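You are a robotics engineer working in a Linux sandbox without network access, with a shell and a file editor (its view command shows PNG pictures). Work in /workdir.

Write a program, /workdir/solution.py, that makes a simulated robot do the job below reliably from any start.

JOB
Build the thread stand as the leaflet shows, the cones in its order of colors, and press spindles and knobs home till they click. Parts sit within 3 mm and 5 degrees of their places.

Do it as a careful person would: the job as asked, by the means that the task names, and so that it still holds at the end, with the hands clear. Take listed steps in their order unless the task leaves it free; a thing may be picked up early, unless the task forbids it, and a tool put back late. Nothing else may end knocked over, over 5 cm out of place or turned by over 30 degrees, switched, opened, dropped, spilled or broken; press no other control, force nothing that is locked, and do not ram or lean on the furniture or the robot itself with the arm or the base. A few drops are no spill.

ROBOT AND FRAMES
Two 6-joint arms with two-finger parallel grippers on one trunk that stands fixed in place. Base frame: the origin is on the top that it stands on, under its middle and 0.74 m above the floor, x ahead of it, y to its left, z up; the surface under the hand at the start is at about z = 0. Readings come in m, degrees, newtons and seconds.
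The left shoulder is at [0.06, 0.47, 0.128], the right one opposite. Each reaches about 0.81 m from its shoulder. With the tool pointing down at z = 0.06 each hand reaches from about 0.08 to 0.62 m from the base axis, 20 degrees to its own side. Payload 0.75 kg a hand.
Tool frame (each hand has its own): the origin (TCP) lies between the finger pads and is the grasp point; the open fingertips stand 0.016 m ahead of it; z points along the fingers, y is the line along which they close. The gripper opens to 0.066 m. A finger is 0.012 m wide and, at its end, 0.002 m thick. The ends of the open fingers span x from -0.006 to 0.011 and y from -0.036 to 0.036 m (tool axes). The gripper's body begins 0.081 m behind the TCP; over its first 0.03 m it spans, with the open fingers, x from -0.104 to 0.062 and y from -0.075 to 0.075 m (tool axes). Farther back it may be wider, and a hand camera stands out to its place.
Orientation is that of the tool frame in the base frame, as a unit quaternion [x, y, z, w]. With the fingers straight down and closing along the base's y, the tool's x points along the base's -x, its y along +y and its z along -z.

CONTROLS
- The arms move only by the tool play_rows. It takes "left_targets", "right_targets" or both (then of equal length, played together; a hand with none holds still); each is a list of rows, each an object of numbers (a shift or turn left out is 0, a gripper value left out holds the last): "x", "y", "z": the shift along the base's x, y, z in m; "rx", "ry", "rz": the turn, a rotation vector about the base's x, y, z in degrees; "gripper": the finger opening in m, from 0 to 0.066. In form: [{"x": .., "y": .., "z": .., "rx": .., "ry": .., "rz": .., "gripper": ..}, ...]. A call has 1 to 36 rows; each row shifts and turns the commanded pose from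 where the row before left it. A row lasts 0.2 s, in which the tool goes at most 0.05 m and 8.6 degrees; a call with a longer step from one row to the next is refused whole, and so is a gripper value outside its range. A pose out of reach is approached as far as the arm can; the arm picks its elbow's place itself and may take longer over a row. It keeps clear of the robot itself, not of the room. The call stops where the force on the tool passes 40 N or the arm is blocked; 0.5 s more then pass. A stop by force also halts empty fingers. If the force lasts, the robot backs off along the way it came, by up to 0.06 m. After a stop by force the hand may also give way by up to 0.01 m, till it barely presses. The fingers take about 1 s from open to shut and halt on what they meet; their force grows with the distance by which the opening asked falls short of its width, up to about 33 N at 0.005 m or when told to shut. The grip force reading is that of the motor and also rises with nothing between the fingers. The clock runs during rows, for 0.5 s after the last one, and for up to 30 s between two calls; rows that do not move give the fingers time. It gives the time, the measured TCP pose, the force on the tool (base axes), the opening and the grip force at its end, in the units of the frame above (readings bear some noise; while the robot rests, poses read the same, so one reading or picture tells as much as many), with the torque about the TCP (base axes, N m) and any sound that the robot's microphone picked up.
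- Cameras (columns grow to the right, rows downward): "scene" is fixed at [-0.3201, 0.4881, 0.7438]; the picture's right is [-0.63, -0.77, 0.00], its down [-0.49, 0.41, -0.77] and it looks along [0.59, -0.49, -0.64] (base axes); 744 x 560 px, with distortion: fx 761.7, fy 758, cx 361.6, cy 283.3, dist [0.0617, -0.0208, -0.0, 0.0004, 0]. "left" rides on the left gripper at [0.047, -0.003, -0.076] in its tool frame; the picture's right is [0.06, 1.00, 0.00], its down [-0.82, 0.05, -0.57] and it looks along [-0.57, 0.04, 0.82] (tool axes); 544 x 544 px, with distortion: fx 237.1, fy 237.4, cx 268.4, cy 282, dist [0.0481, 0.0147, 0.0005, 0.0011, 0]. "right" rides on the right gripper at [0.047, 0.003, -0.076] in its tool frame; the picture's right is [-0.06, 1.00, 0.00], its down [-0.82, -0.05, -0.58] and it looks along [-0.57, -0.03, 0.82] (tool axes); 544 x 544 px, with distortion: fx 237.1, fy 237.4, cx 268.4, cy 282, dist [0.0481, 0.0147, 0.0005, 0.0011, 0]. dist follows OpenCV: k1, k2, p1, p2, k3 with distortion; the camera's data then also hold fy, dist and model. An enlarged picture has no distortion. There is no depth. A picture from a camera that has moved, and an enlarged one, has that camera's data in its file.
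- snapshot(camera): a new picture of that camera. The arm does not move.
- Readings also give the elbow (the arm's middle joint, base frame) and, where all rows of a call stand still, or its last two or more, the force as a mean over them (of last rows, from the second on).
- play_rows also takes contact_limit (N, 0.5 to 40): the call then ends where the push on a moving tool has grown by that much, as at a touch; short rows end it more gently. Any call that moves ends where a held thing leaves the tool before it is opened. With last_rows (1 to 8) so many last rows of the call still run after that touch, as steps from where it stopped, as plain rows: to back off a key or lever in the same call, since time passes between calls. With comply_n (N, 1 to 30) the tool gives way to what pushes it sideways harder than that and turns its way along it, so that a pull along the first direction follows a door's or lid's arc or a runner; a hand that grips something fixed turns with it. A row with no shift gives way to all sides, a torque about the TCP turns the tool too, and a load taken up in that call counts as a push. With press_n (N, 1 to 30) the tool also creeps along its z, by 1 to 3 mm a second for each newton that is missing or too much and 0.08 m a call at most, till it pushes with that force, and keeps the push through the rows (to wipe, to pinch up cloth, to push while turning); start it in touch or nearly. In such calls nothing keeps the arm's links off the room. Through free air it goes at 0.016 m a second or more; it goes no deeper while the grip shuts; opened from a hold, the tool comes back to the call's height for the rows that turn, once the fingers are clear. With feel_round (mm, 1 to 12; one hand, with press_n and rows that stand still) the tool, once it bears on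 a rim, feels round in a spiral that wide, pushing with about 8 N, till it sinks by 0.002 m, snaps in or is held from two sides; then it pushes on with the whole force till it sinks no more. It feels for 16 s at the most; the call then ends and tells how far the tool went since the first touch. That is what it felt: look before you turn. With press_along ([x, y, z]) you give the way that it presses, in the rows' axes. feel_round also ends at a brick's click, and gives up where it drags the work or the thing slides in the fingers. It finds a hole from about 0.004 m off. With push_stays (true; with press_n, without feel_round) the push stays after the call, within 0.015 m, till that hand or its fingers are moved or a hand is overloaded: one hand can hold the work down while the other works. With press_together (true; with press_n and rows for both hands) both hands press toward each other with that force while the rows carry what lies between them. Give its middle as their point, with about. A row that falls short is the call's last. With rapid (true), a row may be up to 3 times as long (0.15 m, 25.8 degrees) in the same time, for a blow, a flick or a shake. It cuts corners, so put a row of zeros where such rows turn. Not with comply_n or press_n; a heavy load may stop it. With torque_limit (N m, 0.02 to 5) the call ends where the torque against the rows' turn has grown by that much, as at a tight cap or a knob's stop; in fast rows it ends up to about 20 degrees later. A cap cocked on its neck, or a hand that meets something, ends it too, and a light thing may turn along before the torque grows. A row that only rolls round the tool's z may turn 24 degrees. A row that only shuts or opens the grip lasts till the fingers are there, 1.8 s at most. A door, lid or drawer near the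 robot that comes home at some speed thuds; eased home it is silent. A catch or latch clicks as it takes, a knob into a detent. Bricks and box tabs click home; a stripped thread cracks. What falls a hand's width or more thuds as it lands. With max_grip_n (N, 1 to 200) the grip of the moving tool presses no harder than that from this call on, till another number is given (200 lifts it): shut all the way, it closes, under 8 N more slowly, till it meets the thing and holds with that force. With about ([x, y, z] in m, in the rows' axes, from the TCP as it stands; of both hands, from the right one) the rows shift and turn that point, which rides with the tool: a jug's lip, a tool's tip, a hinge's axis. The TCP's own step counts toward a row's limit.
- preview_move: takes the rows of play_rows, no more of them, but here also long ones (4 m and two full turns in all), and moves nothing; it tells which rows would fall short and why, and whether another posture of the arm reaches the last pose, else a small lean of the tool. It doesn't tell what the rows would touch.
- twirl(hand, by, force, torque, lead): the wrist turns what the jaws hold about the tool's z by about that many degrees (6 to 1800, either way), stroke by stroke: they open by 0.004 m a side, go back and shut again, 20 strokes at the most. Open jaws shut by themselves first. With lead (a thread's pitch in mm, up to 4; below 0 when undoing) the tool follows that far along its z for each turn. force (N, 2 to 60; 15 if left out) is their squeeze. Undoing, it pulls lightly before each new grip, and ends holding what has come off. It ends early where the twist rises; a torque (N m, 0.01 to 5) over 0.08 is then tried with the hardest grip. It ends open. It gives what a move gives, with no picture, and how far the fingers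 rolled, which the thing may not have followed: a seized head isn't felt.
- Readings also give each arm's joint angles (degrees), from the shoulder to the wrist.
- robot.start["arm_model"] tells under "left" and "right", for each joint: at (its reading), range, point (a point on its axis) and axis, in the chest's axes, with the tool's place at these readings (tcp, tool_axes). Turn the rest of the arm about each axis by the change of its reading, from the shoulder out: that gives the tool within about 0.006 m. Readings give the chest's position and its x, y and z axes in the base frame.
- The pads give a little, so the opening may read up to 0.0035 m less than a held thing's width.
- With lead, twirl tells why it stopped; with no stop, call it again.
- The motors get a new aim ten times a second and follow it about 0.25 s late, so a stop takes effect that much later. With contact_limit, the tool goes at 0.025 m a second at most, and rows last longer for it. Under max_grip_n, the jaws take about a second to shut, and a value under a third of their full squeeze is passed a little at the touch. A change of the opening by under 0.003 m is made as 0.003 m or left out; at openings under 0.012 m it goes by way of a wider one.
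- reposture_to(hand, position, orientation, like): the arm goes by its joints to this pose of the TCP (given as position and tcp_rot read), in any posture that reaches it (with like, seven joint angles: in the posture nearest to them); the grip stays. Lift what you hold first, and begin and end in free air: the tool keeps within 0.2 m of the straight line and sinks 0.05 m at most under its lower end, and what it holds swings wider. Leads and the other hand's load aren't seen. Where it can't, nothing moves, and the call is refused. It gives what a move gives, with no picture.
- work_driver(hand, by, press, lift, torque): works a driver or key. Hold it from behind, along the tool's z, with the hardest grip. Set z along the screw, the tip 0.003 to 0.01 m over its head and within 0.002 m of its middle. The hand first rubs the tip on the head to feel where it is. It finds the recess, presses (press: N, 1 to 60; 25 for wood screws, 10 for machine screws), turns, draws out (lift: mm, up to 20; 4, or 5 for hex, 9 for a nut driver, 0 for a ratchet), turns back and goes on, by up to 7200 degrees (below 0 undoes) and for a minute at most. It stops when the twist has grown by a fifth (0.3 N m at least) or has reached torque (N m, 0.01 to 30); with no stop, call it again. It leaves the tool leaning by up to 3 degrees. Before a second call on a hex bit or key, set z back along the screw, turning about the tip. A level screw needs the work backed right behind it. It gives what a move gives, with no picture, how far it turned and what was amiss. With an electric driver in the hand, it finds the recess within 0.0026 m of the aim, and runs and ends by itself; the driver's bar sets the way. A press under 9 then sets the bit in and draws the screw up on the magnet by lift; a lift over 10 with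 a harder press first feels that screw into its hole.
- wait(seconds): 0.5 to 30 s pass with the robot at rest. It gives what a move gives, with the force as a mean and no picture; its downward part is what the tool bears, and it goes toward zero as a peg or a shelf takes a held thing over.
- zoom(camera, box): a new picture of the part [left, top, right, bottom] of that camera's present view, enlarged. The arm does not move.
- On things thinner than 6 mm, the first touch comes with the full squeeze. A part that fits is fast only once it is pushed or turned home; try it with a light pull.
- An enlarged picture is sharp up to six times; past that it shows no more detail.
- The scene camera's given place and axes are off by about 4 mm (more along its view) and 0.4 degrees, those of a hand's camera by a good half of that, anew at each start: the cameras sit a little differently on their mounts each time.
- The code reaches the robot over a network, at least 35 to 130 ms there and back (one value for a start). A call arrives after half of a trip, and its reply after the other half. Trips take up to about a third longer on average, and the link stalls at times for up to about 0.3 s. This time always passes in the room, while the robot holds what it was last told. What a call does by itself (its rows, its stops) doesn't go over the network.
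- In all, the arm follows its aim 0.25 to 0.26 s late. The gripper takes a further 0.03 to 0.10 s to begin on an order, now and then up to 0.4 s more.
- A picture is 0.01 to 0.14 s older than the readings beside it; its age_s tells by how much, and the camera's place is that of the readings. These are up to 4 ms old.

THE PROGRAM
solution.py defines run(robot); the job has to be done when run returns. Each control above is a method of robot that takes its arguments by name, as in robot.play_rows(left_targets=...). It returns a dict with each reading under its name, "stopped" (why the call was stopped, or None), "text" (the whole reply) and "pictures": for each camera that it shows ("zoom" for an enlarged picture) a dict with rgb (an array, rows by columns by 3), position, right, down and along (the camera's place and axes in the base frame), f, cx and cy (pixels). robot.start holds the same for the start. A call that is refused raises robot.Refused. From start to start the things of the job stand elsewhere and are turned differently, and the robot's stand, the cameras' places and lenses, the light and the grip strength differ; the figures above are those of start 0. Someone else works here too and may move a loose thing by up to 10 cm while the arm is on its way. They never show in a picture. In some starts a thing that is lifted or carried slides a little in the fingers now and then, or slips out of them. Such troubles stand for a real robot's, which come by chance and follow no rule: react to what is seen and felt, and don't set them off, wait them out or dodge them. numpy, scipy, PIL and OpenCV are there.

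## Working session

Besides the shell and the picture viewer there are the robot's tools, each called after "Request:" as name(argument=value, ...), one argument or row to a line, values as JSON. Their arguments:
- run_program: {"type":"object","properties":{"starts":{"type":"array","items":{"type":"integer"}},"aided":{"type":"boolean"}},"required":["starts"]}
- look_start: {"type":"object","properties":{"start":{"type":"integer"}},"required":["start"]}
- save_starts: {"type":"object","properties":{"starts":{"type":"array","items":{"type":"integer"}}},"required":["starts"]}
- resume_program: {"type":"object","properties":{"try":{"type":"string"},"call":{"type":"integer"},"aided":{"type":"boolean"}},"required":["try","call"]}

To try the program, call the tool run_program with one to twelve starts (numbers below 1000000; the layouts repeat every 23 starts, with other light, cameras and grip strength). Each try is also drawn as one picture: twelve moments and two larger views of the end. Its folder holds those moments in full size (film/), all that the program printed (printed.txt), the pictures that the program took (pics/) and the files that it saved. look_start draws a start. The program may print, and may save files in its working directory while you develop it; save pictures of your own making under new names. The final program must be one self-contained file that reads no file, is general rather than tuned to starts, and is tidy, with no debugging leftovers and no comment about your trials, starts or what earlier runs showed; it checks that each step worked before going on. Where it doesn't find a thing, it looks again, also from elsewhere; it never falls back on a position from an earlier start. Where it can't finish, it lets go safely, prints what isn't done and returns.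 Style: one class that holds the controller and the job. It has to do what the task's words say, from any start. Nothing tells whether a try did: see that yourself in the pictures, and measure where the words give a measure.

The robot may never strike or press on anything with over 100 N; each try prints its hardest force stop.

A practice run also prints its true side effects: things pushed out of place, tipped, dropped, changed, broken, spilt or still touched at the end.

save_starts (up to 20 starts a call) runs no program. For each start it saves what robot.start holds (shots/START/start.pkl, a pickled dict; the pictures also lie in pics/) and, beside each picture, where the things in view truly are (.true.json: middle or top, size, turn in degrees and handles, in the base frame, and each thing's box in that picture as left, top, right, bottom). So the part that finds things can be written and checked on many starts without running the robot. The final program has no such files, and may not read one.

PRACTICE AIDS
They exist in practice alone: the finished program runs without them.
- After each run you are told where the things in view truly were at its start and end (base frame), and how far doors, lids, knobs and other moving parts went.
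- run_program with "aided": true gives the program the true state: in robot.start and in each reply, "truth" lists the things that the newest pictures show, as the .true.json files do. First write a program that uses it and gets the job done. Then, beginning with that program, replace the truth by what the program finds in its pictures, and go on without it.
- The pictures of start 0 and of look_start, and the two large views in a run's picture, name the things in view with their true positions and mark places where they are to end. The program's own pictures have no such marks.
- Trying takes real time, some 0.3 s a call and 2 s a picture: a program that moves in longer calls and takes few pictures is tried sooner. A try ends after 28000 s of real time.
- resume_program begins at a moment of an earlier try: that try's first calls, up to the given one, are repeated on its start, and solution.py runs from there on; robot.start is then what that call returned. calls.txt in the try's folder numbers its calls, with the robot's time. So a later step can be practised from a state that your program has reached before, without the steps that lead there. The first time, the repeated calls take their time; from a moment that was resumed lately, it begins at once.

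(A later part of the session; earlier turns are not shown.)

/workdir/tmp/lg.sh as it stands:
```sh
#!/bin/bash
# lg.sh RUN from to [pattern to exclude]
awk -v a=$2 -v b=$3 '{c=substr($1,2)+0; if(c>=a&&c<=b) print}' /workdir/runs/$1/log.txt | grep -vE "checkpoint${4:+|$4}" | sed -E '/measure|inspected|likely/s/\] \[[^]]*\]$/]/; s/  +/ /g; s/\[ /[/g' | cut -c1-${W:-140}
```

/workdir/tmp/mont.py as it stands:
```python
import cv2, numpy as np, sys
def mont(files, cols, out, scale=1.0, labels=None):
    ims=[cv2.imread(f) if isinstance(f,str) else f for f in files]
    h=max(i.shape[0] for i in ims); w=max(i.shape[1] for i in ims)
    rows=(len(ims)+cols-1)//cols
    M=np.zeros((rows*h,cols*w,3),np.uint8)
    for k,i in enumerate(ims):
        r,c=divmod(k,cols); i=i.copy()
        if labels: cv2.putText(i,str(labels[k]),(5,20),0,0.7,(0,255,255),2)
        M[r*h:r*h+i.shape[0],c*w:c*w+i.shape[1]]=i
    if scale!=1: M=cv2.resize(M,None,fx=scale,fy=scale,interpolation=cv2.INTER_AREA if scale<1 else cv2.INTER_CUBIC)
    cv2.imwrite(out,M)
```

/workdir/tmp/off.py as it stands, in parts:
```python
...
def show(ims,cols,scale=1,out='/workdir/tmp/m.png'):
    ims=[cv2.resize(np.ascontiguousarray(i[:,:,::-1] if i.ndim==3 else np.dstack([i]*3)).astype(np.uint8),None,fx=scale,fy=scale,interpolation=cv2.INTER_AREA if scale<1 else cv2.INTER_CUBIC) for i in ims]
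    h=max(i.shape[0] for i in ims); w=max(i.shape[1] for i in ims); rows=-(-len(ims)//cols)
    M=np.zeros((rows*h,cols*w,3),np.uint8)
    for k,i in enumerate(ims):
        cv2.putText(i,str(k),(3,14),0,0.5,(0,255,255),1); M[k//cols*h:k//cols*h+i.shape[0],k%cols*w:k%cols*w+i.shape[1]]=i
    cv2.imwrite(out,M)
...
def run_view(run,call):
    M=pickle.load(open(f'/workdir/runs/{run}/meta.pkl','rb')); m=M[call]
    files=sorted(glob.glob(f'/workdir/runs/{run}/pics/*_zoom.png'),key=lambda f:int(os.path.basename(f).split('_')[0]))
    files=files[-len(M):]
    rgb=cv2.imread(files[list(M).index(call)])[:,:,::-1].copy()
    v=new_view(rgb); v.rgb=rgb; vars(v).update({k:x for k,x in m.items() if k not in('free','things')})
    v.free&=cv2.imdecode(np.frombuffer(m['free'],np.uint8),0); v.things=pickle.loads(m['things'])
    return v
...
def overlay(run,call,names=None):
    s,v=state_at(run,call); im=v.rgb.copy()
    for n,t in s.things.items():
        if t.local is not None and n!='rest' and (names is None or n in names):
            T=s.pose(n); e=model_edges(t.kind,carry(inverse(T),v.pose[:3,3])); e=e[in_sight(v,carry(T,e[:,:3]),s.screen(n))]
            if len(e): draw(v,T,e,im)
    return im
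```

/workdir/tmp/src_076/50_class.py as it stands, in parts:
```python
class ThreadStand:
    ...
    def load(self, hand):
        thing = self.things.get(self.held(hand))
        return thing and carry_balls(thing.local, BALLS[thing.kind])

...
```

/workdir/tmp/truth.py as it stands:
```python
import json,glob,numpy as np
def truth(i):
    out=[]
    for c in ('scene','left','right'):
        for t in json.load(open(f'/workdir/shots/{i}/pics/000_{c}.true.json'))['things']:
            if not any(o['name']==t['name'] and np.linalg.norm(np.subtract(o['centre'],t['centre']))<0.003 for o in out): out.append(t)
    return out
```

Request:
run_program(
  starts=[169,170,171,172,173,174,175,176,177,178,179,180],
)

```text
start 169: the program ran to its end; ended at 1093 s after 690 calls; force stops 0; side effects: none; picture: runs/076_start169/film.png
truly, at the start (base frame, m): thread stand base middle [0.252, 0.025, 0.011], turned -87.0 degrees; felt pad middle [0.344, -0.27, 0.005], turned -165.0 degrees; embroidery cone middle [0.106, 0.072, 0.035], turned 88.0 degrees; felt pad middle [0.504, -0.338, 0.005], turned 83.0 degrees; embroidery cone middle [0.343, 0.155, 0.035], turned -79.0 degrees; felt pad middle [0.372, 0.027, 0.005], turned -57.0 degrees; embroidery cone middle [0.459, -0.246, 0.035], turned 74.0 degrees; felt pad middle [0.431, -0.419, 0.005], turned 171.0 degrees; embroidery cone middle [0.44, 0.243, 0.035], turned -170.0 degrees; thread guide bar middle [0.47, -0.021, 0.017], turned -88.0 degrees; guide post middle [0.267, 0.389, 0.091], turned -78.0 degrees; guide post middle [0.286, 0.301, 0.091], turned -78.0 degrees; spindle middle [0.224, 0.38, 0.053], turned -78.0 degrees; spindle middle [0.233, 0.336, 0.053], turned -78.0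 degrees; spindle middle [0.243, 0.292, 0.053], turned -78.0 degrees; spindle middle [0.276, 0.345, 0.053], turned -78.0 degrees
truly, at the end (base frame, m): thread stand base middle [0.252, 0.025, 0.011], turned -87.0 degrees; felt pad middle [0.256, 0.056, 0.026], turned 109.0 degrees; embroidery cone middle [0.254, 0.118, 0.066], turned 132.0 degrees; embroidery cone middle [0.257, 0.057, 0.066], turned -96.0 degrees; felt pad middle [0.253, 0.118, 0.026], turned -62.0 degrees; embroidery cone middle [0.26, -0.006, 0.066], turned 117.0 degrees; felt pad middle [0.262, -0.069, 0.026], turned -132.0 degrees; embroidery cone middle [0.262, -0.067, 0.066], turned 150.0 degrees; thread guide bar middle [0.258, 0.025, 0.161], turned -87.0 degrees; guide post middle [0.251, 0.173, 0.092], turned -106.0 degrees; guide post middle [0.265, -0.123, 0.092], turned -117.0 degrees; spindle middle [0.262, -0.068, 0.054], turned -123.0 degrees; spindle middle [0.256, 0.056, 0.054], turned -154.0 degrees; spindle middle [0.259, -0.006, 0.054], turned -178.0 degrees; spindle middle [0.253, 0.118, 0.054], turned -94.0 degrees; post knob middle [0.251, 0.173, 0.175], turned 118.0 degrees

finished calls 690 cpu 121

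start 170: the program ran to its end; ended at 1210 s after 749 calls; force stops 0; side effects: none; picture: runs/076_start170/film.png
truly, at the start (base frame, m): thread stand base middle [0.2, 0.039, 0.011], turned -83.0 degrees; felt pad middle [0.293, -0.358, 0.005], turned 125.0 degrees; embroidery cone middle [0.445, -0.245, 0.035], turned 67.0 degrees; felt pad middle [0.21, -0.324, 0.005], turned 123.0 degrees; embroidery cone middle [0.302, 0.104, 0.035], turned -87.0 degrees; felt pad middle [0.337, -0.189, 0.005], turned -112.0 degrees; embroidery cone middle [0.095, -0.213, 0.035], turned -19.0 degrees; felt pad middle [0.068, -0.316, 0.005], turned 53.0 degrees; embroidery cone middle [0.196, -0.202, 0.035], turned -120.0 degrees; thread guide bar middle [0.387, 0.087, 0.017], turned -81.0 degrees; guide post middle [0.222, 0.367, 0.091], turned -104.0 degrees; guide post middle [0.201, 0.279, 0.091], turned -104.0 degrees; spindle middle [0.18, 0.377, 0.053], turned -104.0 degrees; spindle middle [0.169, 0.334, 0.053], turned -104.0 degrees; spindle middle [0.158, 0.29, 0.053], turned -104.0 degrees; spindle middle [0.212, 0.323, 0.053], turned -104.0 degrees
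truly, at the end (base frame, m): thread stand base middle [0.2, 0.039, 0.011], turned -83.0 degrees; felt pad middle [0.194, 0.133, 0.026], turned 117.0 degrees; embroidery cone middle [0.196, 0.132, 0.066], turned 165.0 degrees; felt pad middle [0.203, 0.07, 0.026], turned 74.0 degrees; embroidery cone middle [0.203, 0.07, 0.066], turned -100.0 degrees; felt pad middle [0.21, 0.009, 0.026], turned -103.0 degrees; embroidery cone middle [0.21, 0.01, 0.066], turned -18.0 degrees; felt pad middle [0.217, -0.053, 0.026], turned 41.0 degrees; embroidery cone middle [0.218, -0.052, 0.066], turned -106.0 degrees; thread guide bar middle [0.206, 0.04, 0.161], turned -83.0 degrees; guide post middle [0.188, 0.187, 0.092], turned -139.0 degrees; guide post middle [0.224, -0.107, 0.092], turned -114.0 degrees; post knob middle [0.224, -0.107, 0.175], turned 57.0 degrees; post knob middle [0.188, 0.187, 0.175], turned -74.0 degrees; parts block middle [0.19, 0.326, 0.012], turned -103.0 degrees
Trying again: the pad 2 is not seen where it was.

finished calls 749 cpu 136

start 171: the program ran to its end; ended at 1131 s after 719 calls; force stops 0; side effects: none; picture: runs/076_start171/film.png
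truly, at the start (base frame, m): thread stand base middle [0.274, 0.0, 0.011], turned -90.0 degrees; felt pad middle [0.086, -0.077, 0.005], turned -178.0 degrees; embroidery cone middle [0.427, -0.223, 0.035], turned -54.0 degrees; felt pad middle [0.346, -0.23, 0.005], turned 27.0 degrees; embroidery cone middle [0.379, 0.067, 0.035], turned 156.0 degrees; felt pad middle [0.383, -0.138, 0.005], turned -80.0 degrees; embroidery cone middle [0.119, -0.001, 0.035], turned 53.0 degrees; felt pad middle [0.345, -0.326, 0.005], turned 108.0 degrees; embroidery cone middle [0.471, 0.257, 0.035], turned -22.0 degrees; thread guide bar middle [0.471, 0.005, 0.017], turned -93.0 degrees; guide post middle [0.201, 0.335, 0.091], turned -59.0 degrees; guide post middle [0.247, 0.258, 0.091], turned -59.0 degrees; spindle middle [0.163, 0.313, 0.053], turned -59.0 degrees; spindle middle [0.186, 0.274, 0.053], turned -59.0 degrees; spindle middle [0.209, 0.235, 0.053], turned -59.0 degrees; spindle middle [0.224, 0.297, 0.053], turned -59.0 degrees
truly, at the end (base frame, m): thread stand base middle [0.274, 0.0, 0.011], turned -90.0 degrees; felt pad middle [0.28, 0.093, 0.026], turned -159.0 degrees; embroidery cone middle [0.28, 0.093, 0.066], turned 36.0 degrees; felt pad middle [0.279, 0.031, 0.026], turned -28.0 degrees; embroidery cone middle [0.281, 0.031, 0.066], turned 138.0 degrees; felt pad middle [0.281, -0.093, 0.026], turned -51.0 degrees; embroidery cone middle [0.281, -0.03, 0.066], turned 130.0 degrees; felt pad middle [0.28, -0.031, 0.026], turned 99.0 degrees; embroidery cone middle [0.279, -0.094, 0.066], turned -113.0 degrees; thread guide bar middle [0.28, 0.0, 0.161], turned -90.0 degrees; guide post middle [0.28, 0.148, 0.092], turned -66.0 degrees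; guide post middle [0.28, -0.148, 0.092], turned -174.0 degrees; spindle middle [0.28, -0.093, 0.054], turned -126.0 degrees; spindle middle [0.28, -0.031, 0.054], turned -156.0 degrees; spindle middle [0.28, 0.031, 0.054], turned -159.0 degrees; spindle middle [0.28, 0.093, 0.054], turned -90.0 degrees
Trying again: the pad 1 is not seen where it was.

finished calls 719 cpu 121

start 172: the program ran to its end; ended at 1113 s after 714 calls; force stops 0; side effects: none; picture: runs/076_start172/film.png
truly, at the start (base frame, m): thread stand base middle [0.245, -0.002, 0.011], turned -90.0 degrees; felt pad middle [0.145, -0.122, 0.005], turned -176.0 degrees; embroidery cone middle [0.357, 0.023, 0.035], turned -89.0 degrees; felt pad middle [0.513, -0.348, 0.005], turned 0.0 degrees; embroidery cone middle [0.395, 0.159, 0.035], turned 159.0 degrees; felt pad middle [0.353, -0.124, 0.005], turned 164.0 degrees; embroidery cone middle [0.357, -0.212, 0.035], turned 62.0 degrees; felt pad middle [0.322, -0.33, 0.005], turned 10.0 degrees; embroidery cone middle [0.447, 0.313, 0.035], turned 78.0 degrees; thread guide bar middle [0.484, -0.015, 0.017], turned -91.0 degrees; guide post middle [0.225, 0.391, 0.091], turned -69.0 degrees; guide post middle [0.257, 0.307, 0.091], turned -69.0 degrees; spindle middle [0.184, 0.376, 0.053], turned -69.0 degrees; spindle middle [0.2, 0.334, 0.053], turned -69.0 degrees; spindle middle [0.216, 0.291, 0.053], turned -69.0 degrees; spindle middle [0.241, 0.349, 0.053], turned -69.0 degrees
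truly, at the end (base frame, m): thread stand base middle [0.245, -0.002, 0.011], turned -90.0 degrees; embroidery cone middle [0.25, 0.092, 0.066], turned -96.0 degrees; felt pad middle [0.251, 0.029, 0.026], turned -69.0 degrees; embroidery cone middle [0.251, 0.03, 0.066], turned 105.0 degrees; felt pad middle [0.251, -0.096, 0.026], turned -165.0 degrees; embroidery cone middle [0.252, -0.033, 0.066], turned 90.0 degrees; embroidery cone middle [0.251, -0.096, 0.066], turned -22.0 degrees; thread guide bar middle [0.251, -0.002, 0.161], turned -90.0 degrees; guide post middle [0.251, 0.146, 0.092], turned -99.0 degrees; guide post middle [0.251, -0.15, 0.092], turned -158.0 degrees; spindle middle [0.251, -0.033, 0.054], turned -152.0 degrees; spindle middle [0.251, 0.029, 0.054], turned -15.0 degrees; spindle middle [0.251, -0.095, 0.054], turned 165.0 degrees; spindle middle [0.251, 0.091, 0.054], turned -93.0 degrees; post knob middle [0.251, 0.146, 0.175], turned -35.0 degrees; post knob middle [0.251, -0.15, 0.175], turned 56.0 degrees
[357 593s] GONE blue cone [ 352.83 -214.12   -1.18]
finished calls 714 cpu 96

start 173: the program ran to its end; ended at 1118 s after 746 calls; force stops 0; side effects: none; picture: runs/076_start173/film.png
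truly, at the start (base frame, m): thread stand base middle [0.265, -0.003, 0.011], turned -91.0 degrees; felt pad middle [0.376, -0.146, 0.005], turned 152.0 degrees; embroidery cone middle [0.391, -0.049, 0.035], turned -3.0 degrees; felt pad middle [0.443, -0.356, 0.005], turned -109.0 degrees; embroidery cone middle [0.02, 0.134, 0.035], turned 65.0 degrees; felt pad middle [0.324, -0.443, 0.005], turned -127.0 degrees; embroidery cone middle [0.287, -0.238, 0.035], turned -127.0 degrees; felt pad middle [0.243, -0.375, 0.005], turned -83.0 degrees; embroidery cone middle [0.38, 0.243, 0.035], turned -19.0 degrees; thread guide bar middle [0.465, 0.064, 0.017], turned -89.0 degrees; guide post middle [0.304, 0.326, 0.091], turned -92.0 degrees; guide post middle [0.301, 0.236, 0.091], turned -92.0 degrees; spindle middle [0.26, 0.327, 0.053], turned -92.0 degrees; spindle middle [0.259, 0.282, 0.053], turned -92.0 degrees; spindle middle [0.257, 0.238, 0.053], turned -92.0 degrees; spindle middle [0.303, 0.281, 0.053], turned -92.0 degrees
truly, at the end (base frame, m): thread stand base middle [0.265, -0.003, 0.011], turned -91.0 degrees; felt pad middle [0.272, 0.028, 0.026], turned 47.0 degrees; embroidery cone middle [0.272, 0.091, 0.066], turned -9.0 degrees; felt pad middle [0.27, -0.035, 0.026], turned -56.0 degrees; embroidery cone middle [0.272, 0.027, 0.066], turned 71.0 degrees; felt pad middle [0.27, -0.097, 0.026], turned -35.0 degrees; embroidery cone middle [0.271, -0.035, 0.066], turned -87.0 degrees; felt pad middle [0.272, 0.09, 0.026], turned 164.0 degrees; embroidery cone middle [0.27, -0.096, 0.066], turned 23.0 degrees; thread guide bar middle [0.271, -0.004, 0.161], turned -91.0 degrees; guide post middle [0.269, -0.152, 0.092], turned -124.0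 degrees; guide post middle [0.273, 0.144, 0.092], turned -97.0 degrees; spindle middle [0.27, -0.096, 0.054], turned -122.0 degrees; spindle middle [0.271, 0.028, 0.054], turned -158.0 degrees; spindle middle [0.271, -0.034, 0.054], turned -161.0 degrees; spindle middle [0.272, 0.09, 0.054], turned -88.0 degrees
Trying again: the pad 2 is not seen in the fingers.
The pad 2 has left the fingers.

finished calls 746 cpu 112

start 174: the program ran to its end; ended at 1149 s after 724 calls; force stops 0; side effects: none; picture: runs/076_start174/film.png
truly, at the start (base frame, m): thread stand base middle [0.239, 0.01, 0.011], turned -71.0 degrees; felt pad middle [0.184, -0.307, 0.005], turned -99.0 degrees; embroidery cone middle [0.156, -0.213, 0.035], turned -40.0 degrees; felt pad middle [0.416, -0.378, 0.005], turned -169.0 degrees; embroidery cone middle [0.129, 0.246, 0.035], turned 100.0 degrees; felt pad middle [0.276, -0.369, 0.005], turned -13.0 degrees; embroidery cone middle [0.455, -0.206, 0.035], turned -40.0 degrees; felt pad middle [0.313, -0.231, 0.005], turned -161.0 degrees; embroidery cone middle [0.383, 0.178, 0.035], turned 167.0 degrees; thread guide bar middle [0.463, 0.03, 0.017], turned -96.0 degrees; guide post middle [0.292, 0.378, 0.091], turned -78.0 degrees; guide post middle [0.312, 0.29, 0.091], turned -78.0 degrees; spindle middle [0.249, 0.369, 0.053], turned -78.0 degrees; spindle middle [0.259, 0.325, 0.053], turned -78.0 degrees; spindle middle [0.269, 0.281, 0.053], turned -78.0 degrees; spindle middle [0.302, 0.334, 0.053], turned -78.0 degrees
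truly, at the end (base frame, m): thread stand base middle [0.239, 0.01, 0.011], turned -71.0 degrees; felt pad middle [0.276, -0.076, 0.026], turned -92.0 degrees; embroidery cone middle [0.216, 0.099, 0.066], turned 22.0 degrees; felt pad middle [0.235, 0.042, 0.026], turned 131.0 degrees; embroidery cone middle [0.234, 0.042, 0.066], turned 102.0 degrees; felt pad middle [0.215, 0.101, 0.026], turned -120.0 degrees; embroidery cone middle [0.256, -0.018, 0.066], turned 46.0 degrees; felt pad middle [0.255, -0.017, 0.026], turned -127.0 degrees; embroidery cone middle [0.276, -0.077, 0.066], turned 145.0 degrees; thread guide bar middle [0.245, 0.012, 0.161], turned -71.0 degrees; guide post middle [0.197, 0.152, 0.092], turned -125.0 degrees; guide post middle [0.293, -0.128, 0.092], turned -112.0 degrees; spindle middle [0.275, -0.076, 0.054], turned -126.0 degrees; spindle middle [0.255, -0.017, 0.054], turned -130.0 degrees; spindle middle [0.235, 0.041, 0.054], turned -162.0 degrees; spindle middle [0.215, 0.1, 0.054], turned -102.0 degrees

finished calls 724 cpu 119

start 175: the program ran to its end; ended at 1252 s after 744 calls; force stops 0; side effects: none; picture: runs/076_start175/film.png
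truly, at the start (base frame, m): thread stand base middle [0.233, 0.083, 0.011], turned -91.0 degrees; felt pad middle [0.231, -0.324, 0.005], turned -5.0 degrees; embroidery cone middle [0.106, -0.116, 0.035], turned 159.0 degrees; felt pad middle [0.28, -0.24, 0.005], turned -56.0 degrees; embroidery cone middle [0.376, 0.289, 0.035], turned -169.0 degrees; felt pad middle [0.318, -0.16, 0.005], turned 99.0 degrees; embroidery cone middle [0.442, -0.272, 0.035], turned -68.0 degrees; felt pad middle [0.017, -0.148, 0.005], turned -160.0 degrees; embroidery cone middle [0.351, 0.106, 0.035], turned -174.0 degrees; thread guide bar middle [0.437, 0.038, 0.017], turned -88.0 degrees; guide post middle [0.27, 0.43, 0.091], turned -93.0 degrees; guide post middle [0.265, 0.34, 0.091], turned -93.0 degrees; spindle middle [0.226, 0.433, 0.053], turned -93.0 degrees; spindle middle [0.224, 0.388, 0.053], turned -93.0 degrees; spindle middle [0.221, 0.343, 0.053], turned -93.0 degrees; spindle middle [0.268, 0.385, 0.053], turned -93.0 degrees
truly, at the end (base frame, m): thread stand base middle [0.233, 0.083, 0.011], turned -91.0 degrees; felt pad middle [0.237, -0.011, 0.026], turned 21.0 degrees; embroidery cone middle [0.241, 0.175, 0.066], turned -172.0 degrees; felt pad middle [0.239, 0.052, 0.026], turned -163.0 degrees; embroidery cone middle [0.241, 0.113, 0.066], turned 149.0 degrees; felt pad middle [0.24, 0.114, 0.026], turned 80.0 degrees; embroidery cone middle [0.24, 0.052, 0.066], turned -3.0 degrees; felt pad middle [0.242, 0.176, 0.026], turned -124.0 degrees; embroidery cone middle [0.238, -0.01, 0.066], turned 166.0 degrees; thread guide bar middle [0.239, 0.082, 0.161], turned -91.0 degrees; guide post middle [0.236, -0.065, 0.092], turned -149.0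 degrees; guide post middle [0.242, 0.23, 0.092], turned -113.0 degrees; spindle middle [0.239, 0.052, 0.054], turned -159.0 degrees; spindle middle [0.24, 0.114, 0.054], turned -149.0 degrees; spindle middle [0.237, -0.01, 0.054], turned -177.0 degrees; spindle middle [0.241, 0.176, 0.054], turned -86.0 degrees
Trying again: the pad 1 is not seen in the fingers.
The pad 1 has left the fingers.

finished calls 744 cpu 150

start 176: the program ran to its end; ended at 1153 s after 713 calls; force stops 0; side effects: none; picture: runs/076_start176/film.png
truly, at the start (base frame, m): thread stand base middle [0.265, 0.002, 0.011], turned -89.0 degrees; felt pad middle [0.152, -0.108, 0.005], turned -59.0 degrees; embroidery cone middle [0.228, -0.298, 0.035], turned -3.0 degrees; felt pad middle [0.439, -0.246, 0.005], turned 112.0 degrees; embroidery cone middle [0.366, 0.18, 0.035], turned 130.0 degrees; felt pad middle [0.391, -0.167, 0.005], turned 111.0 degrees; embroidery cone middle [0.367, 0.059, 0.035], turned 154.0 degrees; felt pad middle [0.376, -0.339, 0.005], turned 23.0 degrees; embroidery cone middle [0.286, 0.333, 0.035], turned -82.0 degrees; thread guide bar middle [0.459, -0.038, 0.017], turned -87.0 degrees; guide post middle [0.182, 0.355, 0.091], turned -69.0 degrees; guide post middle [0.214, 0.271, 0.091], turned -69.0 degrees; spindle middle [0.14, 0.339, 0.053], turned -69.0 degrees; spindle middle [0.157, 0.297, 0.053], turned -69.0 degrees; spindle middle [0.173, 0.255, 0.053], turned -69.0 degrees; spindle middle [0.198, 0.313, 0.053], turned -69.0 degrees
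truly, at the end (base frame, m): thread stand base middle [0.265, 0.002, 0.011], turned -89.0 degrees; embroidery cone middle [0.269, 0.094, 0.066], turned -19.0 degrees; felt pad middle [0.272, -0.029, 0.026], turned 143.0 degrees; embroidery cone middle [0.271, 0.033, 0.066], turned 114.0 degrees; felt pad middle [0.273, -0.091, 0.026], turned 142.0 degrees; embroidery cone middle [0.272, -0.028, 0.066], turned 124.0 degrees; embroidery cone middle [0.273, -0.09, 0.066], turned -75.0 degrees; thread guide bar middle [0.271, 0.002, 0.161], turned -89.0 degrees; guide post middle [0.268, 0.15, 0.092], turned -73.0 degrees; guide post middle [0.274, -0.146, 0.092], turned 177.0 degrees; spindle middle [0.273, -0.091, 0.054], turned 164.0 degrees; spindle middle [0.269, 0.095, 0.054], turned -97.0 degrees; post knob middle [0.268, 0.15, 0.175], turned -98.0 degrees; post knob middle [0.274, -0.146, 0.175], turned -50.0 degrees; parts block middle [0.177, 0.306, 0.012], turned -69.0 degrees

finished calls 713 cpu 105

start 177: the program ran to its end; ended at 1250 s after 756 calls; force stops 0; side effects: none; picture: runs/076_start177/film.png
truly, at the start (base frame, m): thread stand base middle [0.271, 0.08, 0.011], turned 91.0 degrees; felt pad middle [0.48, -0.178, 0.005], turned -32.0 degrees; embroidery cone middle [0.391, 0.043, 0.035], turned -100.0 degrees; felt pad middle [0.09, -0.265, 0.005], turned 85.0 degrees; embroidery cone middle [0.369, 0.183, 0.035], turned -121.0 degrees; felt pad middle [0.35, -0.293, 0.005], turned -153.0 degrees; embroidery cone middle [0.337, -0.129, 0.035], turned -1.0 degrees; felt pad middle [0.264, -0.157, 0.005], turned 22.0 degrees; embroidery cone middle [0.044, 0.196, 0.035], turned -24.0 degrees; thread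 guide bar middle [0.453, 0.03, 0.017], turned -90.0 degrees; guide post middle [0.323, 0.381, 0.091], turned -107.0 degrees; guide post middle [0.297, 0.295, 0.091], turned -107.0 degrees; spindle middle [0.281, 0.394, 0.053], turned -107.0 degrees; spindle middle [0.268, 0.351, 0.053], turned -107.0 degrees; spindle middle [0.255, 0.308, 0.053], turned -107.0 degrees; spindle middle [0.31, 0.338, 0.053], turned -107.0 degrees
truly, at the end (base frame, m): thread stand base middle [0.271, 0.08, 0.011], turned 91.0 degrees; felt pad middle [0.265, 0.049, 0.026], turned 179.0 degrees; embroidery cone middle [0.267, -0.014, 0.066], turned -115.0 degrees; felt pad middle [0.264, 0.111, 0.026], turned 141.0 degrees; embroidery cone middle [0.265, 0.049, 0.066], turned -137.0 degrees; felt pad middle [0.262, 0.173, 0.026], turned -68.0 degrees; embroidery cone middle [0.263, 0.112, 0.066], turned 80.0 degrees; felt pad middle [0.267, -0.013, 0.026], turned 136.0 degrees; embroidery cone middle [0.262, 0.174, 0.066], turned 7.0 degrees; thread guide bar middle [0.264, 0.08, 0.161], turned -89.0 degrees; guide post middle [0.261, 0.228, 0.092], turned -136.0 degrees; guide post middle [0.268, -0.068, 0.092], turned -150.0 degrees; spindle middle [0.267, -0.013, 0.054], turned -152.0 degrees; spindle middle [0.264, 0.111, 0.054], turned -153.0 degrees; spindle middle [0.265, 0.049, 0.054], turned -163.0 degrees; spindle middle [0.262, 0.173, 0.054], turned -89.0 degrees
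Trying again: the bar did not go in.
[294 555s] GONE blue cone [ 333.6  -131.77   -0.3 ]
finished calls 756 cpu 155

start 178: the program ran to its end; ended at 1258 s after 753 calls; force stops 0; side effects: none; picture: runs/076_start178/film.png
truly, at the start (base frame, m): thread stand base middle [0.275, 0.015, 0.011], turned 90.0 degrees; felt pad middle [0.392, -0.265, 0.005], turned -91.0 degrees; embroidery cone middle [0.417, 0.26, 0.035], turned -44.0 degrees; felt pad middle [0.155, -0.309, 0.005], turned 57.0 degrees; embroidery cone middle [0.306, 0.336, 0.035], turned -85.0 degrees; felt pad middle [0.296, -0.281, 0.005], turned 55.0 degrees; embroidery cone middle [0.37, -0.121, 0.035], turned 135.0 degrees; felt pad middle [0.31, -0.423, 0.005], turned -110.0 degrees; embroidery cone middle [0.404, 0.138, 0.035], turned 56.0 degrees; thread guide bar middle [0.465, 0.0, 0.017], turned -90.0 degrees; guide post middle [0.19, 0.354, 0.091], turned -95.0 degrees; guide post middle [0.183, 0.264, 0.091], turned -95.0 degrees; spindle middle [0.146, 0.357, 0.053], turned -95.0 degrees; spindle middle [0.143, 0.313, 0.053], turned -95.0 degrees; spindle middle [0.139, 0.268, 0.053], turned -95.0 degrees; spindle middle [0.186, 0.309, 0.053], turned -95.0 degrees
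truly, at the end (base frame, m): thread stand base middle [0.275, 0.015, 0.011], turned 90.0 degrees; felt pad middle [0.268, -0.016, 0.026], turned -29.0 degrees; embroidery cone middle [0.269, -0.078, 0.066], turned -84.0 degrees; felt pad middle [0.268, -0.078, 0.026], turned 69.0 degrees; embroidery cone middle [0.269, -0.015, 0.066], turned -128.0 degrees; felt pad middle [0.269, 0.046, 0.026], turned -39.0 degrees; embroidery cone middle [0.269, 0.046, 0.066], turned 164.0 degrees; felt pad middle [0.269, 0.108, 0.026], turned 5.0 degrees; embroidery cone middle [0.269, 0.108, 0.066], turned 40.0 degrees; thread guide bar middle [0.269, 0.015, 0.161], turned -90.0 degrees; guide post middle [0.269, 0.163, 0.092], turned -101.0 degrees; guide post middle [0.268, -0.133, 0.092], turned -99.0 degrees; spindle middle [0.269, 0.046, 0.054], turned -144.0 degrees; spindle middle [0.269, -0.016, 0.054], turned -154.0 degrees; spindle middle [0.269, -0.078, 0.054], turned 162.0 degrees; spindle middle [0.269, 0.108, 0.054], turned -88.0 degrees
Trying again: the pad 3 is not seen where it was.

finished calls 753 cpu 149

start 179: the program ran to its end; ended at 1268 s after 794 calls; force stops 0; side effects: none; picture: runs/076_start179/film.png
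truly, at the start (base frame, m): thread stand base middle [0.224, -0.05, 0.011], turned -90.0 degrees; felt pad middle [0.195, -0.418, 0.005], turned 65.0 degrees; embroidery cone middle [0.035, 0.125, 0.035], turned 122.0 degrees; felt pad middle [0.199, -0.264, 0.005], turned -16.0 degrees; embroidery cone middle [0.411, 0.137, 0.035], turned -62.0 degrees; felt pad middle [0.393, -0.44, 0.005], turned -98.0 degrees; embroidery cone middle [0.047, -0.112, 0.035], turned 5.0 degrees; felt pad middle [0.336, -0.344, 0.005], turned 90.0 degrees; embroidery cone middle [0.306, -0.131, 0.035], turned 177.0 degrees; thread guide bar middle [0.408, -0.098, 0.017], turned -94.0 degrees; guide post middle [0.233, 0.334, 0.091], turned -101.0 degrees; guide post middle [0.216, 0.245, 0.091], turned -101.0 degrees; spindle middle [0.19, 0.342, 0.053], turned -101.0 degrees; spindle middle [0.181, 0.298, 0.053], turned -101.0 degrees; spindle middle [0.173, 0.254, 0.053], turned -101.0 degrees; spindle middle [0.225, 0.29, 0.053], turned -101.0 degrees
truly, at the end (base frame, m): thread stand base middle [0.223, -0.048, 0.011], turned -90.0 degrees; felt pad middle [0.229, -0.141, 0.026], turned 145.0 degrees; embroidery cone middle [0.228, 0.046, 0.066], turned 129.0 degrees; felt pad middle [0.229, -0.078, 0.026], turned -9.0 degrees; embroidery cone middle [0.229, -0.016, 0.066], turned -91.0 degrees; felt pad middle [0.228, -0.016, 0.026], turned -37.0 degrees; embroidery cone middle [0.229, -0.08, 0.066], turned -12.0 degrees; felt pad middle [0.228, 0.045, 0.026], turned 11.0 degrees; embroidery cone middle [0.23, -0.14, 0.066], turned -164.0 degrees; thread guide bar middle [0.229, -0.048, 0.161], turned -89.0 degrees; guide post middle [0.228, 0.1, 0.092], turned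 -129.0 degrees; guide post middle [0.23, -0.196, 0.092], turned -177.0 degrees; spindle middle [0.229, -0.079, 0.054], turned -124.0 degrees; spindle middle [0.229, -0.017, 0.054], turned 177.0 degrees; spindle middle [0.23, -0.141, 0.054], turned 156.0 degrees; spindle middle [0.228, 0.045, 0.054], turned -95.0 degrees
Trying again: the spindle 1 did not go in.
Trying again: the pad 1 did not go down.
The pad 1 has left the fingers.
Trying again: the bar did not go in.
[260 458s] GONE red cone [412.51 138.5   -1.26]
finished calls 794 cpu 133

start 180: the program ran to its end; ended at 1195 s after 748 calls; force stops 0; side effects: none; picture: runs/076_start180/film.png
truly, at the start (base frame, m): thread stand base middle [0.131, 0.05, 0.011], turned 89.0 degrees; felt pad middle [0.076, -0.258, 0.005], turned 23.0 degrees; embroidery cone middle [0.28, 0.19, 0.035], turned 12.0 degrees; felt pad middle [0.349, -0.12, 0.005], turned -83.0 degrees; embroidery cone middle [0.352, 0.325, 0.035], turned -163.0 degrees; felt pad middle [0.195, -0.225, 0.005], turned -80.0 degrees; embroidery cone middle [0.274, -0.272, 0.035], turned -155.0 degrees; felt pad middle [0.436, -0.283, 0.005], turned -10.0 degrees; embroidery cone middle [0.292, -0.027, 0.035], turned -112.0 degrees; thread guide bar middle [0.4, 0.086, 0.017], turned -92.0 degrees; guide post middle [0.274, 0.428, 0.091], turned -105.0 degrees; guide post middle [0.251, 0.341, 0.091], turned -105.0 degrees; spindle middle [0.232, 0.439, 0.053], turned -105.0 degrees; spindle middle [0.22, 0.396, 0.053], turned -105.0 degrees; spindle middle [0.208, 0.352, 0.053], turned -105.0 degrees; spindle middle [0.263, 0.384, 0.053], turned -105.0 degrees
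truly, at the end (base frame, m): thread stand base middle [0.131, 0.05, 0.011], turned 89.0 degrees; felt pad middle [0.125, 0.081, 0.026], turned -116.0 degrees; embroidery cone middle [0.125, -0.043, 0.066], turned -17.0 degrees; felt pad middle [0.126, 0.143, 0.026], turned -178.0 degrees; embroidery cone middle [0.125, 0.018, 0.066], turned 143.0 degrees; felt pad middle [0.124, -0.043, 0.026], turned -120.0 degrees; embroidery cone middle [0.126, 0.082, 0.066], turned -137.0 degrees; felt pad middle [0.125, 0.018, 0.026], turned 46.0 degrees; embroidery cone middle [0.126, 0.142, 0.066], turned -130.0 degrees; thread guide bar middle [0.125, 0.05, 0.161], turned -91.0 degrees; guide post middle [0.124, -0.098, 0.092], turned 177.0 degrees; guide post middle [0.127, 0.198, 0.092], turned -145.0 degrees; spindle middle [0.125, 0.019, 0.054], turned -177.0 degrees; spindle middle [0.125, 0.081, 0.054], turned -171.0 degrees; spindle middle [0.124, -0.043, 0.054], turned 177.0 degrees; spindle middle [0.126, 0.143, 0.054], turned 125.0 degrees

finished calls 748 cpu 126
```

```bash
cd /workdir && for r in 173 175 179; do echo == $r; n=$(grep -n "TROUBLE the pad" runs/076_start$r/log.txt | head -1 | cut -d: -f1); sed -n "$((n-16)),$((n+3))p" runs/076_start$r/log.txt | grep -v "checkpoint\|stopped stopped" | sed 's/  */ /g' | cut -c1-170; done; for r in 170 171 178; do echo == $r; grep -B3 -A9 "TROUBLE the pad" runs/076_start$r/log.txt | grep -v "checkpoint\|likely" | sed 's/  */ /g' | cut -c1-130; done
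```

```text
== 173
[357 567s] measure base 0.74 150 [-0.02 -0.66 -0.43] [0. 0.02] [0.08 0.04 0.17]
[357 567s] measure spindle 1 0.77 95 [-0.06 0.16 0.12] [-0.04 -0.04] [0.13 0.12 0.31]
[367 578s] hold pad 4 0.5 57 moved [-0.5 -0.17 -0.25] [5.07 0.58 0.33] w 44.5
[369 580s] hold pad 4 0.54 61 moved [-0.09 0.12 -0.15] [ 0.96 -0.08 0.11] w 44.5
[369 580s] try [-0.3 0.1 2.6] [-0.9 -1.2 -3.6] [ 0.2 0.4 -3.8] lag [0.4]
[370 584s] lowered [ 0.08 -0.15 -0.54] F[1.5 0.1 4.1] w44.5 stop=None
[373 587s] measure pad 4 0.73 76 [-0.39 -0.54 0. ] [-0.07 -0.12] [0.05 0.04 0.13]
[373 587s] pick pad 2 right lean 0 cost 0.5 gape 0.064 [ 0. 0. 40.]
[375 594s] measure pad 2 0.77 97 [ 2.28 1.58 -0.32] [0.03 0.01] [0.05 0.03 0.18]
[378 596s] measure pad 2 0.61 76 [ 0.46 0.06 -0.21] [0. 0.01] [0.05 0.03 0.13]
[381 599s] at grasp [-0.12 0.31 0.17]
[383 601s] STOPPED stopped in row 2 (right hand): the held thing left the tool; the comma
[384 602s] pinch 45.0 0.3
[384 602s] width 45.0 0.3
[386 605s] hold pad 2 unseen
[386 605s] TROUBLE the pad 2 is not seen in the fingers
[388 609s] hold pad 2 unseen
[391 615s] measure base 0.97 78 [ 1.82 -0.01 0.21] [ 0.02 -0.01] [0.65 0.61 0.62]
== 175
[293 537s] pinch 44.5 1.3
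[293 537s] width 44.5 1.3
[295 539s] hold pad 1 0.69 71 moved [-0.67 -0.03 -0.1 ] [ 0.67 -0.22 0.01] w 44.5
[295 539s] set down pad 1 [120. 50. 0.] [0. 0. 1.]
[298 546s] hold pad 1 0.68 70 moved [ 0.02 0.05 -0.05] [ 0.05 -0.38 0. ] w 44.5
[300 550s] down at [119.93 50.6 -0.03]
[303 553s] measure pad 1 0.78 95 [ 1.01 -0.8 -0.31] [-0.01 -0.18] [0.05 0.03 0.12]
[303 553s] pick pad 1 left lean 0 cost 0.7 gape 0.064 [ 0. 0. 40.]
[306 576s] measure pad 1 0.84 107 [-0.17 -0.31 -0.35] [-0.01 -0.11] [0.04 0.02 0.17]
[309 579s] measure pad 1 0.7 88 [0.2 0.03 0.23] [-0.01 -0.1 ] [0.05 0.03 0.12]
[314 585s] at grasp [ 0.21 -0.69 0.16]
[317 589s] pinch 44.8 0.5
[317 589s] width 44.8 0.5
[319 592s] hold pad 1 unseen
[319 592s] TROUBLE the pad 1 is not seen in the fingers
[321 595s] hold pad 1 unseen
[324 605s] measure base 0.96 326 [-0.21 -1.03 -0.23] [-0.04 0.06] [0.12 0.08 0.22]
== 179
[272 472s] pick pad 1 right lean 0 cost 1.3 gape 0.064 [ 0. 0. 40.]
[275 482s] measure pad 1 0.8 102 [-1.56 0.65 0.49] [-0.06 -0.01] [0.04 0.03 0.18]
[278 485s] measure pad 1 0.74 92 [ 0.16 -0.04 0.11] [-0.06 0.03] [0.05 0.03 0.12]
[281 488s] at grasp [ 0.81 -0.14 -0.15]
[284 492s] pinch 44.5 1.2
[284 492s] width 44.5 1.2
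[286 494s] hold pad 1 0.79 89 moved [ 0.49 -0.11 0.3 ] [ 0.47 -0.2 0. ] w 44.5
[286 494s] mate pad 1 1 cost 1.3 0
[289 501s] hold pad 1 0.72 81 moved [-0.06 -0. 0.04] [ 0.19 -0.01 0. ] w 44.5
[290 501s] measure base 0.81 169 [-0.03 -0.13 0.31] [-0. 0.03] [0.05 0.04 0.17]
[290 501s] measure spindle 3 0.73 91 [ 0.29 0. -0.01] [-0.04 0.02] [0.16 0.12 0.31]
[308 522s] hold pad 1 0.58 66 moved [-0.64 -0.21 -0.74] [6.1 0.37 0.44] w 44.5
[308 522s] try [0.1 0.3 0.4] [0.7 1.8 0.3] [0.3 0.1 3.1] [ 0.4 1. -0.3] [ 0.2 1.4 -3.8] lag [0.7]
[311 530s] lowered [-3.25 7.38 12.45] F[ 0.6 8.2 13.7] w43.0 stop=None
[312 536s] TROUBLE the pad 1 did not go down
[314 538s] hold pad 1 unseen
[318 552s] measure base 0.83 225 [-0.25 0.42 -0.3 ] [-0.07 0.01] [0.13 0.05 0.18]
== 170
[295 533s] pick pad 2 right lean 0 cost 2.0 gape 0.064 [ 0. 0. 40.]
[298 544s] measure pad 2 0.82 104 [-0.61 0.36 -1. ] [ 0.06 -0.01] [0.04 0.04 0.18]
[301 547s] measure pad 2 0.0 0 [0. 0. 0.] [ 0.06 -0.01] [4. 4. 1.5]
[302 547s] TROUBLE the pad 2 is not seen where it was
[304 550s] spotted pad 2 [ 404.76 -152.15 -0.3 ] 0.73 90
[304 550s] measure base 0.96 319 [-0.89 -0.95 -0.07] [ 0.05 -0. ] [0.11 0.05 0.24]
[304 550s] pick pad 3 right lean 0 cost 2.1 gape 0.064 [ 0. 0. 40.]
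[306 556s] measure pad 3 0.77 98 [ 0.33 1.4 -0.1 ] [0.03 0.04] [0.05 0.02 0.19]
[309 558s] measure pad 3 0.7 88 [-0.07 0.39 0.32] [0.1 0.07] [0.06 0.03 0.13]
[312 561s] at grasp [-0.18 -0.11 0.79]
[313 563s] stopped stopped in row 1 (right hand): the held thing left the tool; the comma
== 171
[311 526s] measure pad 1 0.8 101 [-0.01 0.76 -0.48] [0. 0.02] [0.04 0.03 0.18]
[314 528s] measure pad 1 0.0 0 [0. 0. 0.] [0. 0.02] [4. 4. 1.5]
[315 528s] spotted pad 1 [ 421.42 -305.81 -0.79] 0.65 77
[315 528s] TROUBLE the pad 1 is not seen where it was
[315 528s] pick pad 2 right lean 0 cost 1.6 gape 0.064 [ 0. 0. 40.]
[317 532s] measure pad 2 0.8 102 [ 0.5 0.77 -0.61] [-0. 0.01] [0.05 0.02 0.18]
[320 535s] measure pad 2 0.74 93 [ 0.06 0.11 -0.06] [0. 0.02] [0.05 0.03 0.12]
[325 540s] at grasp [ 0.2 -0.31 -0.55]
[326 541s] stopped stopped in row 1 (right hand): the held thing left the tool; the comma
[328 544s] pinch 44.6 1.4
[328 544s] width 44.6 1.4
[330 546s] hold pad 2 0.65 75 moved [0.44 0.3 0.63] [ 0.9 -0.02 0.01] w 44.6
== 178
[351 640s] measure pad 3 0.71 90 [-0.46 -0.44 1.59] [-0.06 -0.03] [0.04 0.04 0.2 ]
[354 643s] measure pad 3 0.0 0 [0. 0. 0.] [-0.06 -0.03] [4. 4. 1.5]
[355 643s] spotted pad 3 [ 432.96 -354.28 1.1 ] 0.71 77
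[355 643s] TROUBLE the pad 3 is not seen where it was
[355 643s] pick pad 3 right lean 0 cost 0.9 gape 0.064 [ 0. 0. 40.]
[357 647s] measure pad 3 0.67 86 [-0.83 1.65 1.14] [-0.04 -0.03] [0.04 0.04 0.19]
[360 649s] measure pad 3 0.63 78 [ 0.23 -0.68 0.11] [-0.04 -0.03] [0.04 0.04 0.12]
[363 653s] at grasp [-0.9 -0.12 0.93]
[364 654s] stopped stopped in row 1 (right hand): the held thing left the tool; the comma
[366 657s] pinch 43.2 2.2
[366 657s] width 43.2 2.2
[368 659s] hold pad 3 0.7 81 moved [ 0.08 -0.62 0.8 ] [ 0.82 -0.15 0.01] w 43.2
```

```bash
cd /workdir; cat > tmp/pinch.py <<'E'
import re,glob,sys,numpy as np
R=[]
for f in sorted(sum((glob.glob(f'/workdir/runs/{p}_start*/log.txt') for p in sys.argv[1:]),[])):
    L=[re.sub(' +',' ',l.strip()) for l in open(f) if 'checkpoint' not in l]
    segs=[];cur=None
    for l in L:
        if '] pick ' in l or '] press ' in l:
            cur=[] if 'pick pad' in l else None
            if cur is not None: segs.append(cur)
        if cur is not None: cur.append(l)
    for s in segs:
        w=[l for l in s if '] width' in l]
        if not w: continue
        a,b=map(float,w[0].split()[-2:]); tr=[l.split('TROUBLE')[1] for l in s if 'TROUBLE' in l]
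        R.append((a,b,f.split('/')[-2][-3:],tr[0] if tr else '',sum('] pinch' in l for l in s)))
A=np.array([r[:2] for r in R]); print(len(R))
for lo,hi in ((0,43.5),(43.5,44),(44,44.4),(44.4,44.7),(44.7,45),(45,45.3),(45.3,50)):
    k=[r for r in R if lo<=r[0]<hi]
    if k: print(lo,hi,len(k),'force %.1f..%.1f mean %.1f'%(min(r[1] for r in k),max(r[1] for r in k),np.mean([r[1] for r in k])),[(r[2],r[1],r[3][9:].strip()) for r in k if r[3]])
print(np.bincount([r[4] for r in R]))
E
python3 tmp/pinch.py 05? 06? 07?
```

```text
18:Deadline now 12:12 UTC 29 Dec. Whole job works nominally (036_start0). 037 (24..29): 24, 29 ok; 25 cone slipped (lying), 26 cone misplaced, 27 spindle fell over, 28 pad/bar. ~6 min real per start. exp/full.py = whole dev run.
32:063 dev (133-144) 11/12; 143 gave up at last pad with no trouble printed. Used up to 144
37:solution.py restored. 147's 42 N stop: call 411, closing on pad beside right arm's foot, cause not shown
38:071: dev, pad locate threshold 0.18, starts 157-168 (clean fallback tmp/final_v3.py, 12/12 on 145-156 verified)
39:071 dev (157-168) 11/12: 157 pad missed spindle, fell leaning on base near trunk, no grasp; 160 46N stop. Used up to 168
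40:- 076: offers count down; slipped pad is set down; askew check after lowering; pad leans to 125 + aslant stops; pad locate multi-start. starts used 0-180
439
0 43.5 38 force 0.6..3.4 mean 1.8 []
43.5 44 95 force 0.6..2.6 mean 1.6 [('t70', 1.3, '4'), ('114', 2.6, '1 did not go in'), ('143', 1.7, '4 is not seen at its seat')]
44 44.4 41 force 0.6..2.3 mean 1.4 [('t69', 1.1, '1'), ('t74', 1.6, '1'), ('t88', 1.4, '3 did not go in'), ('t91', 1.8, '3 is not seen at its seat')]
44.4 44.7 174 force 0.0..3.2 mean 1.1 [('t69', 1.0, '4'), ('t70', 1.7, '3'), ('t90', 1.1, '3 did not go in'), ('t93', 1.4, '2 is not seen in the fingers'), ('100', 1.1, '3 did not go in'), ('161', 0.9, '3 did not go in'), ('179', 1.2, '1 did not go down')]
44.7 45 76 force 0.1..4.4 mean 1.2 [('t65', 0.2, '2 is not seen in the fingers'), ('137', 0.1, '1 is not seen in the fingers'), ('157', 1.0, '4 did not go in'), ('175', 0.5, '1 is not seen in the fingers')]
45 45.3 13 force 0.3..2.6 mean 1.6 [('t58', 2.0, '1 is not seen in the fingers'), ('137', 1.3, '2 is not seen in the fingers'), ('173', 0.3, '2 is not seen in the fingers')]
45.3 50 2 force 3.3..8.1 mean 5.7 [('157', 8.1, '4 is not seen in the fingers')]
[  0 420  17   2]
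```

```bash
cd /workdir && W=150 tmp/lg.sh 076_start179 312 372 'steer|checkpoint|likely|measure base|stopped' | head -30; cat > tmp/t179.py <<'E'
exec(open('/workdir/tmp/off.py').read())
r='076_start179'; M=pickle.load(open(f'/workdir/runs/{r}/meta.pkl','rb')); c=[k for k in M if 286<=k<=325]; print(c)
show([overlay(r,k,['pad 1']) if k<=314 else run_view(r,k).rgb for k in c[:12]],4,0.6)
E
python3 tmp/t179.py
```

```text
[312 536s] TROUBLE the pad 1 did not go down
[314 538s] hold pad 1 unseen
[319 552s] inspected pad 1 1 0.0 [232.69 46.11 24.93]
[320 552s] inspected pad 1 1 0.0 [209. 54. 5.]
[321 552s] inspected pad 1 1 0.68 [211.13 54.69 39.76]
[324 557s] inspected pad 1 2 0.67 [210.13 53.12 44.91]
[328 568s] inspected pad 1 3 0.66 [210.3 53.07 44.49]
[328 568s] pick pad 1 left lean 40 cost 10.7 gape 0.064 [0. 0. 80.]
[331 580s] measure pad 1 0.44 42 [-0.96 -0.44 -1.01] [42.75 38.14]
[334 582s] measure pad 1 0.53 50 [0.01 -0.08 0.08] [42.8 38.08]
[338 587s] at grasp [0.33 -0.09 -1.54]
[341 590s] pinch 43.9 2.3
[341 590s] width 43.9 2.3
[343 594s] hold pad 1 0.64 49 moved [-0.84 0.74 0.89] [0.24 0.39 -0.21] w 43.5
[343 594s] mate pad 1 1 cost 1.2 0
[347 603s] hold pad 1 0.71 55 moved [-0.07 0.1 0.08] [-0.3 0.36 0.26] w 43.5
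[348 603s] measure spindle 3 0.6 68 [-0.08 -0. 0.19] [-0.03 -0.08]
[355 611s] hold pad 1 0.66 50 moved [0.47 -0.06 -1.4 ] [2.62 -0.78 -2.11] w 43.5
[357 613s] hold pad 1 0.62 47 moved [0.42 -0.08 -1.05] [-0.33 0.59 0.25] w 43.5
[357 613s] try [0.2 0.1 2.4] [0.2 0.4 -1.4] [0.5 0.2 -2.9] [-0.4 -0.5 -4. ] lag [1.3]
[360 620s] lowered [-0.13 -1.56 2.88] F[1.3 -0.2 8.7] w43.3 stop=None
[363 622s] measure pad 1 0.67 63 [-0.7 -0.51 0.14] [0.04 -0.01]
[363 622s] pick pad 3 right lean 0 cost 0.5 gape 0.064 [0. 0. 40.]
[366 634s] measure pad 3 0.38 48 [0.46 1.12 0.11] [-0.02 -0.01]
[369 636s] measure pad 3 0.74 93 [-0.94 -0.64 -0.14] [-0.02 -0. ]
[286, 288, 289, 290, 308, 314, 318, 319, 320, 321, 323, 324]
```

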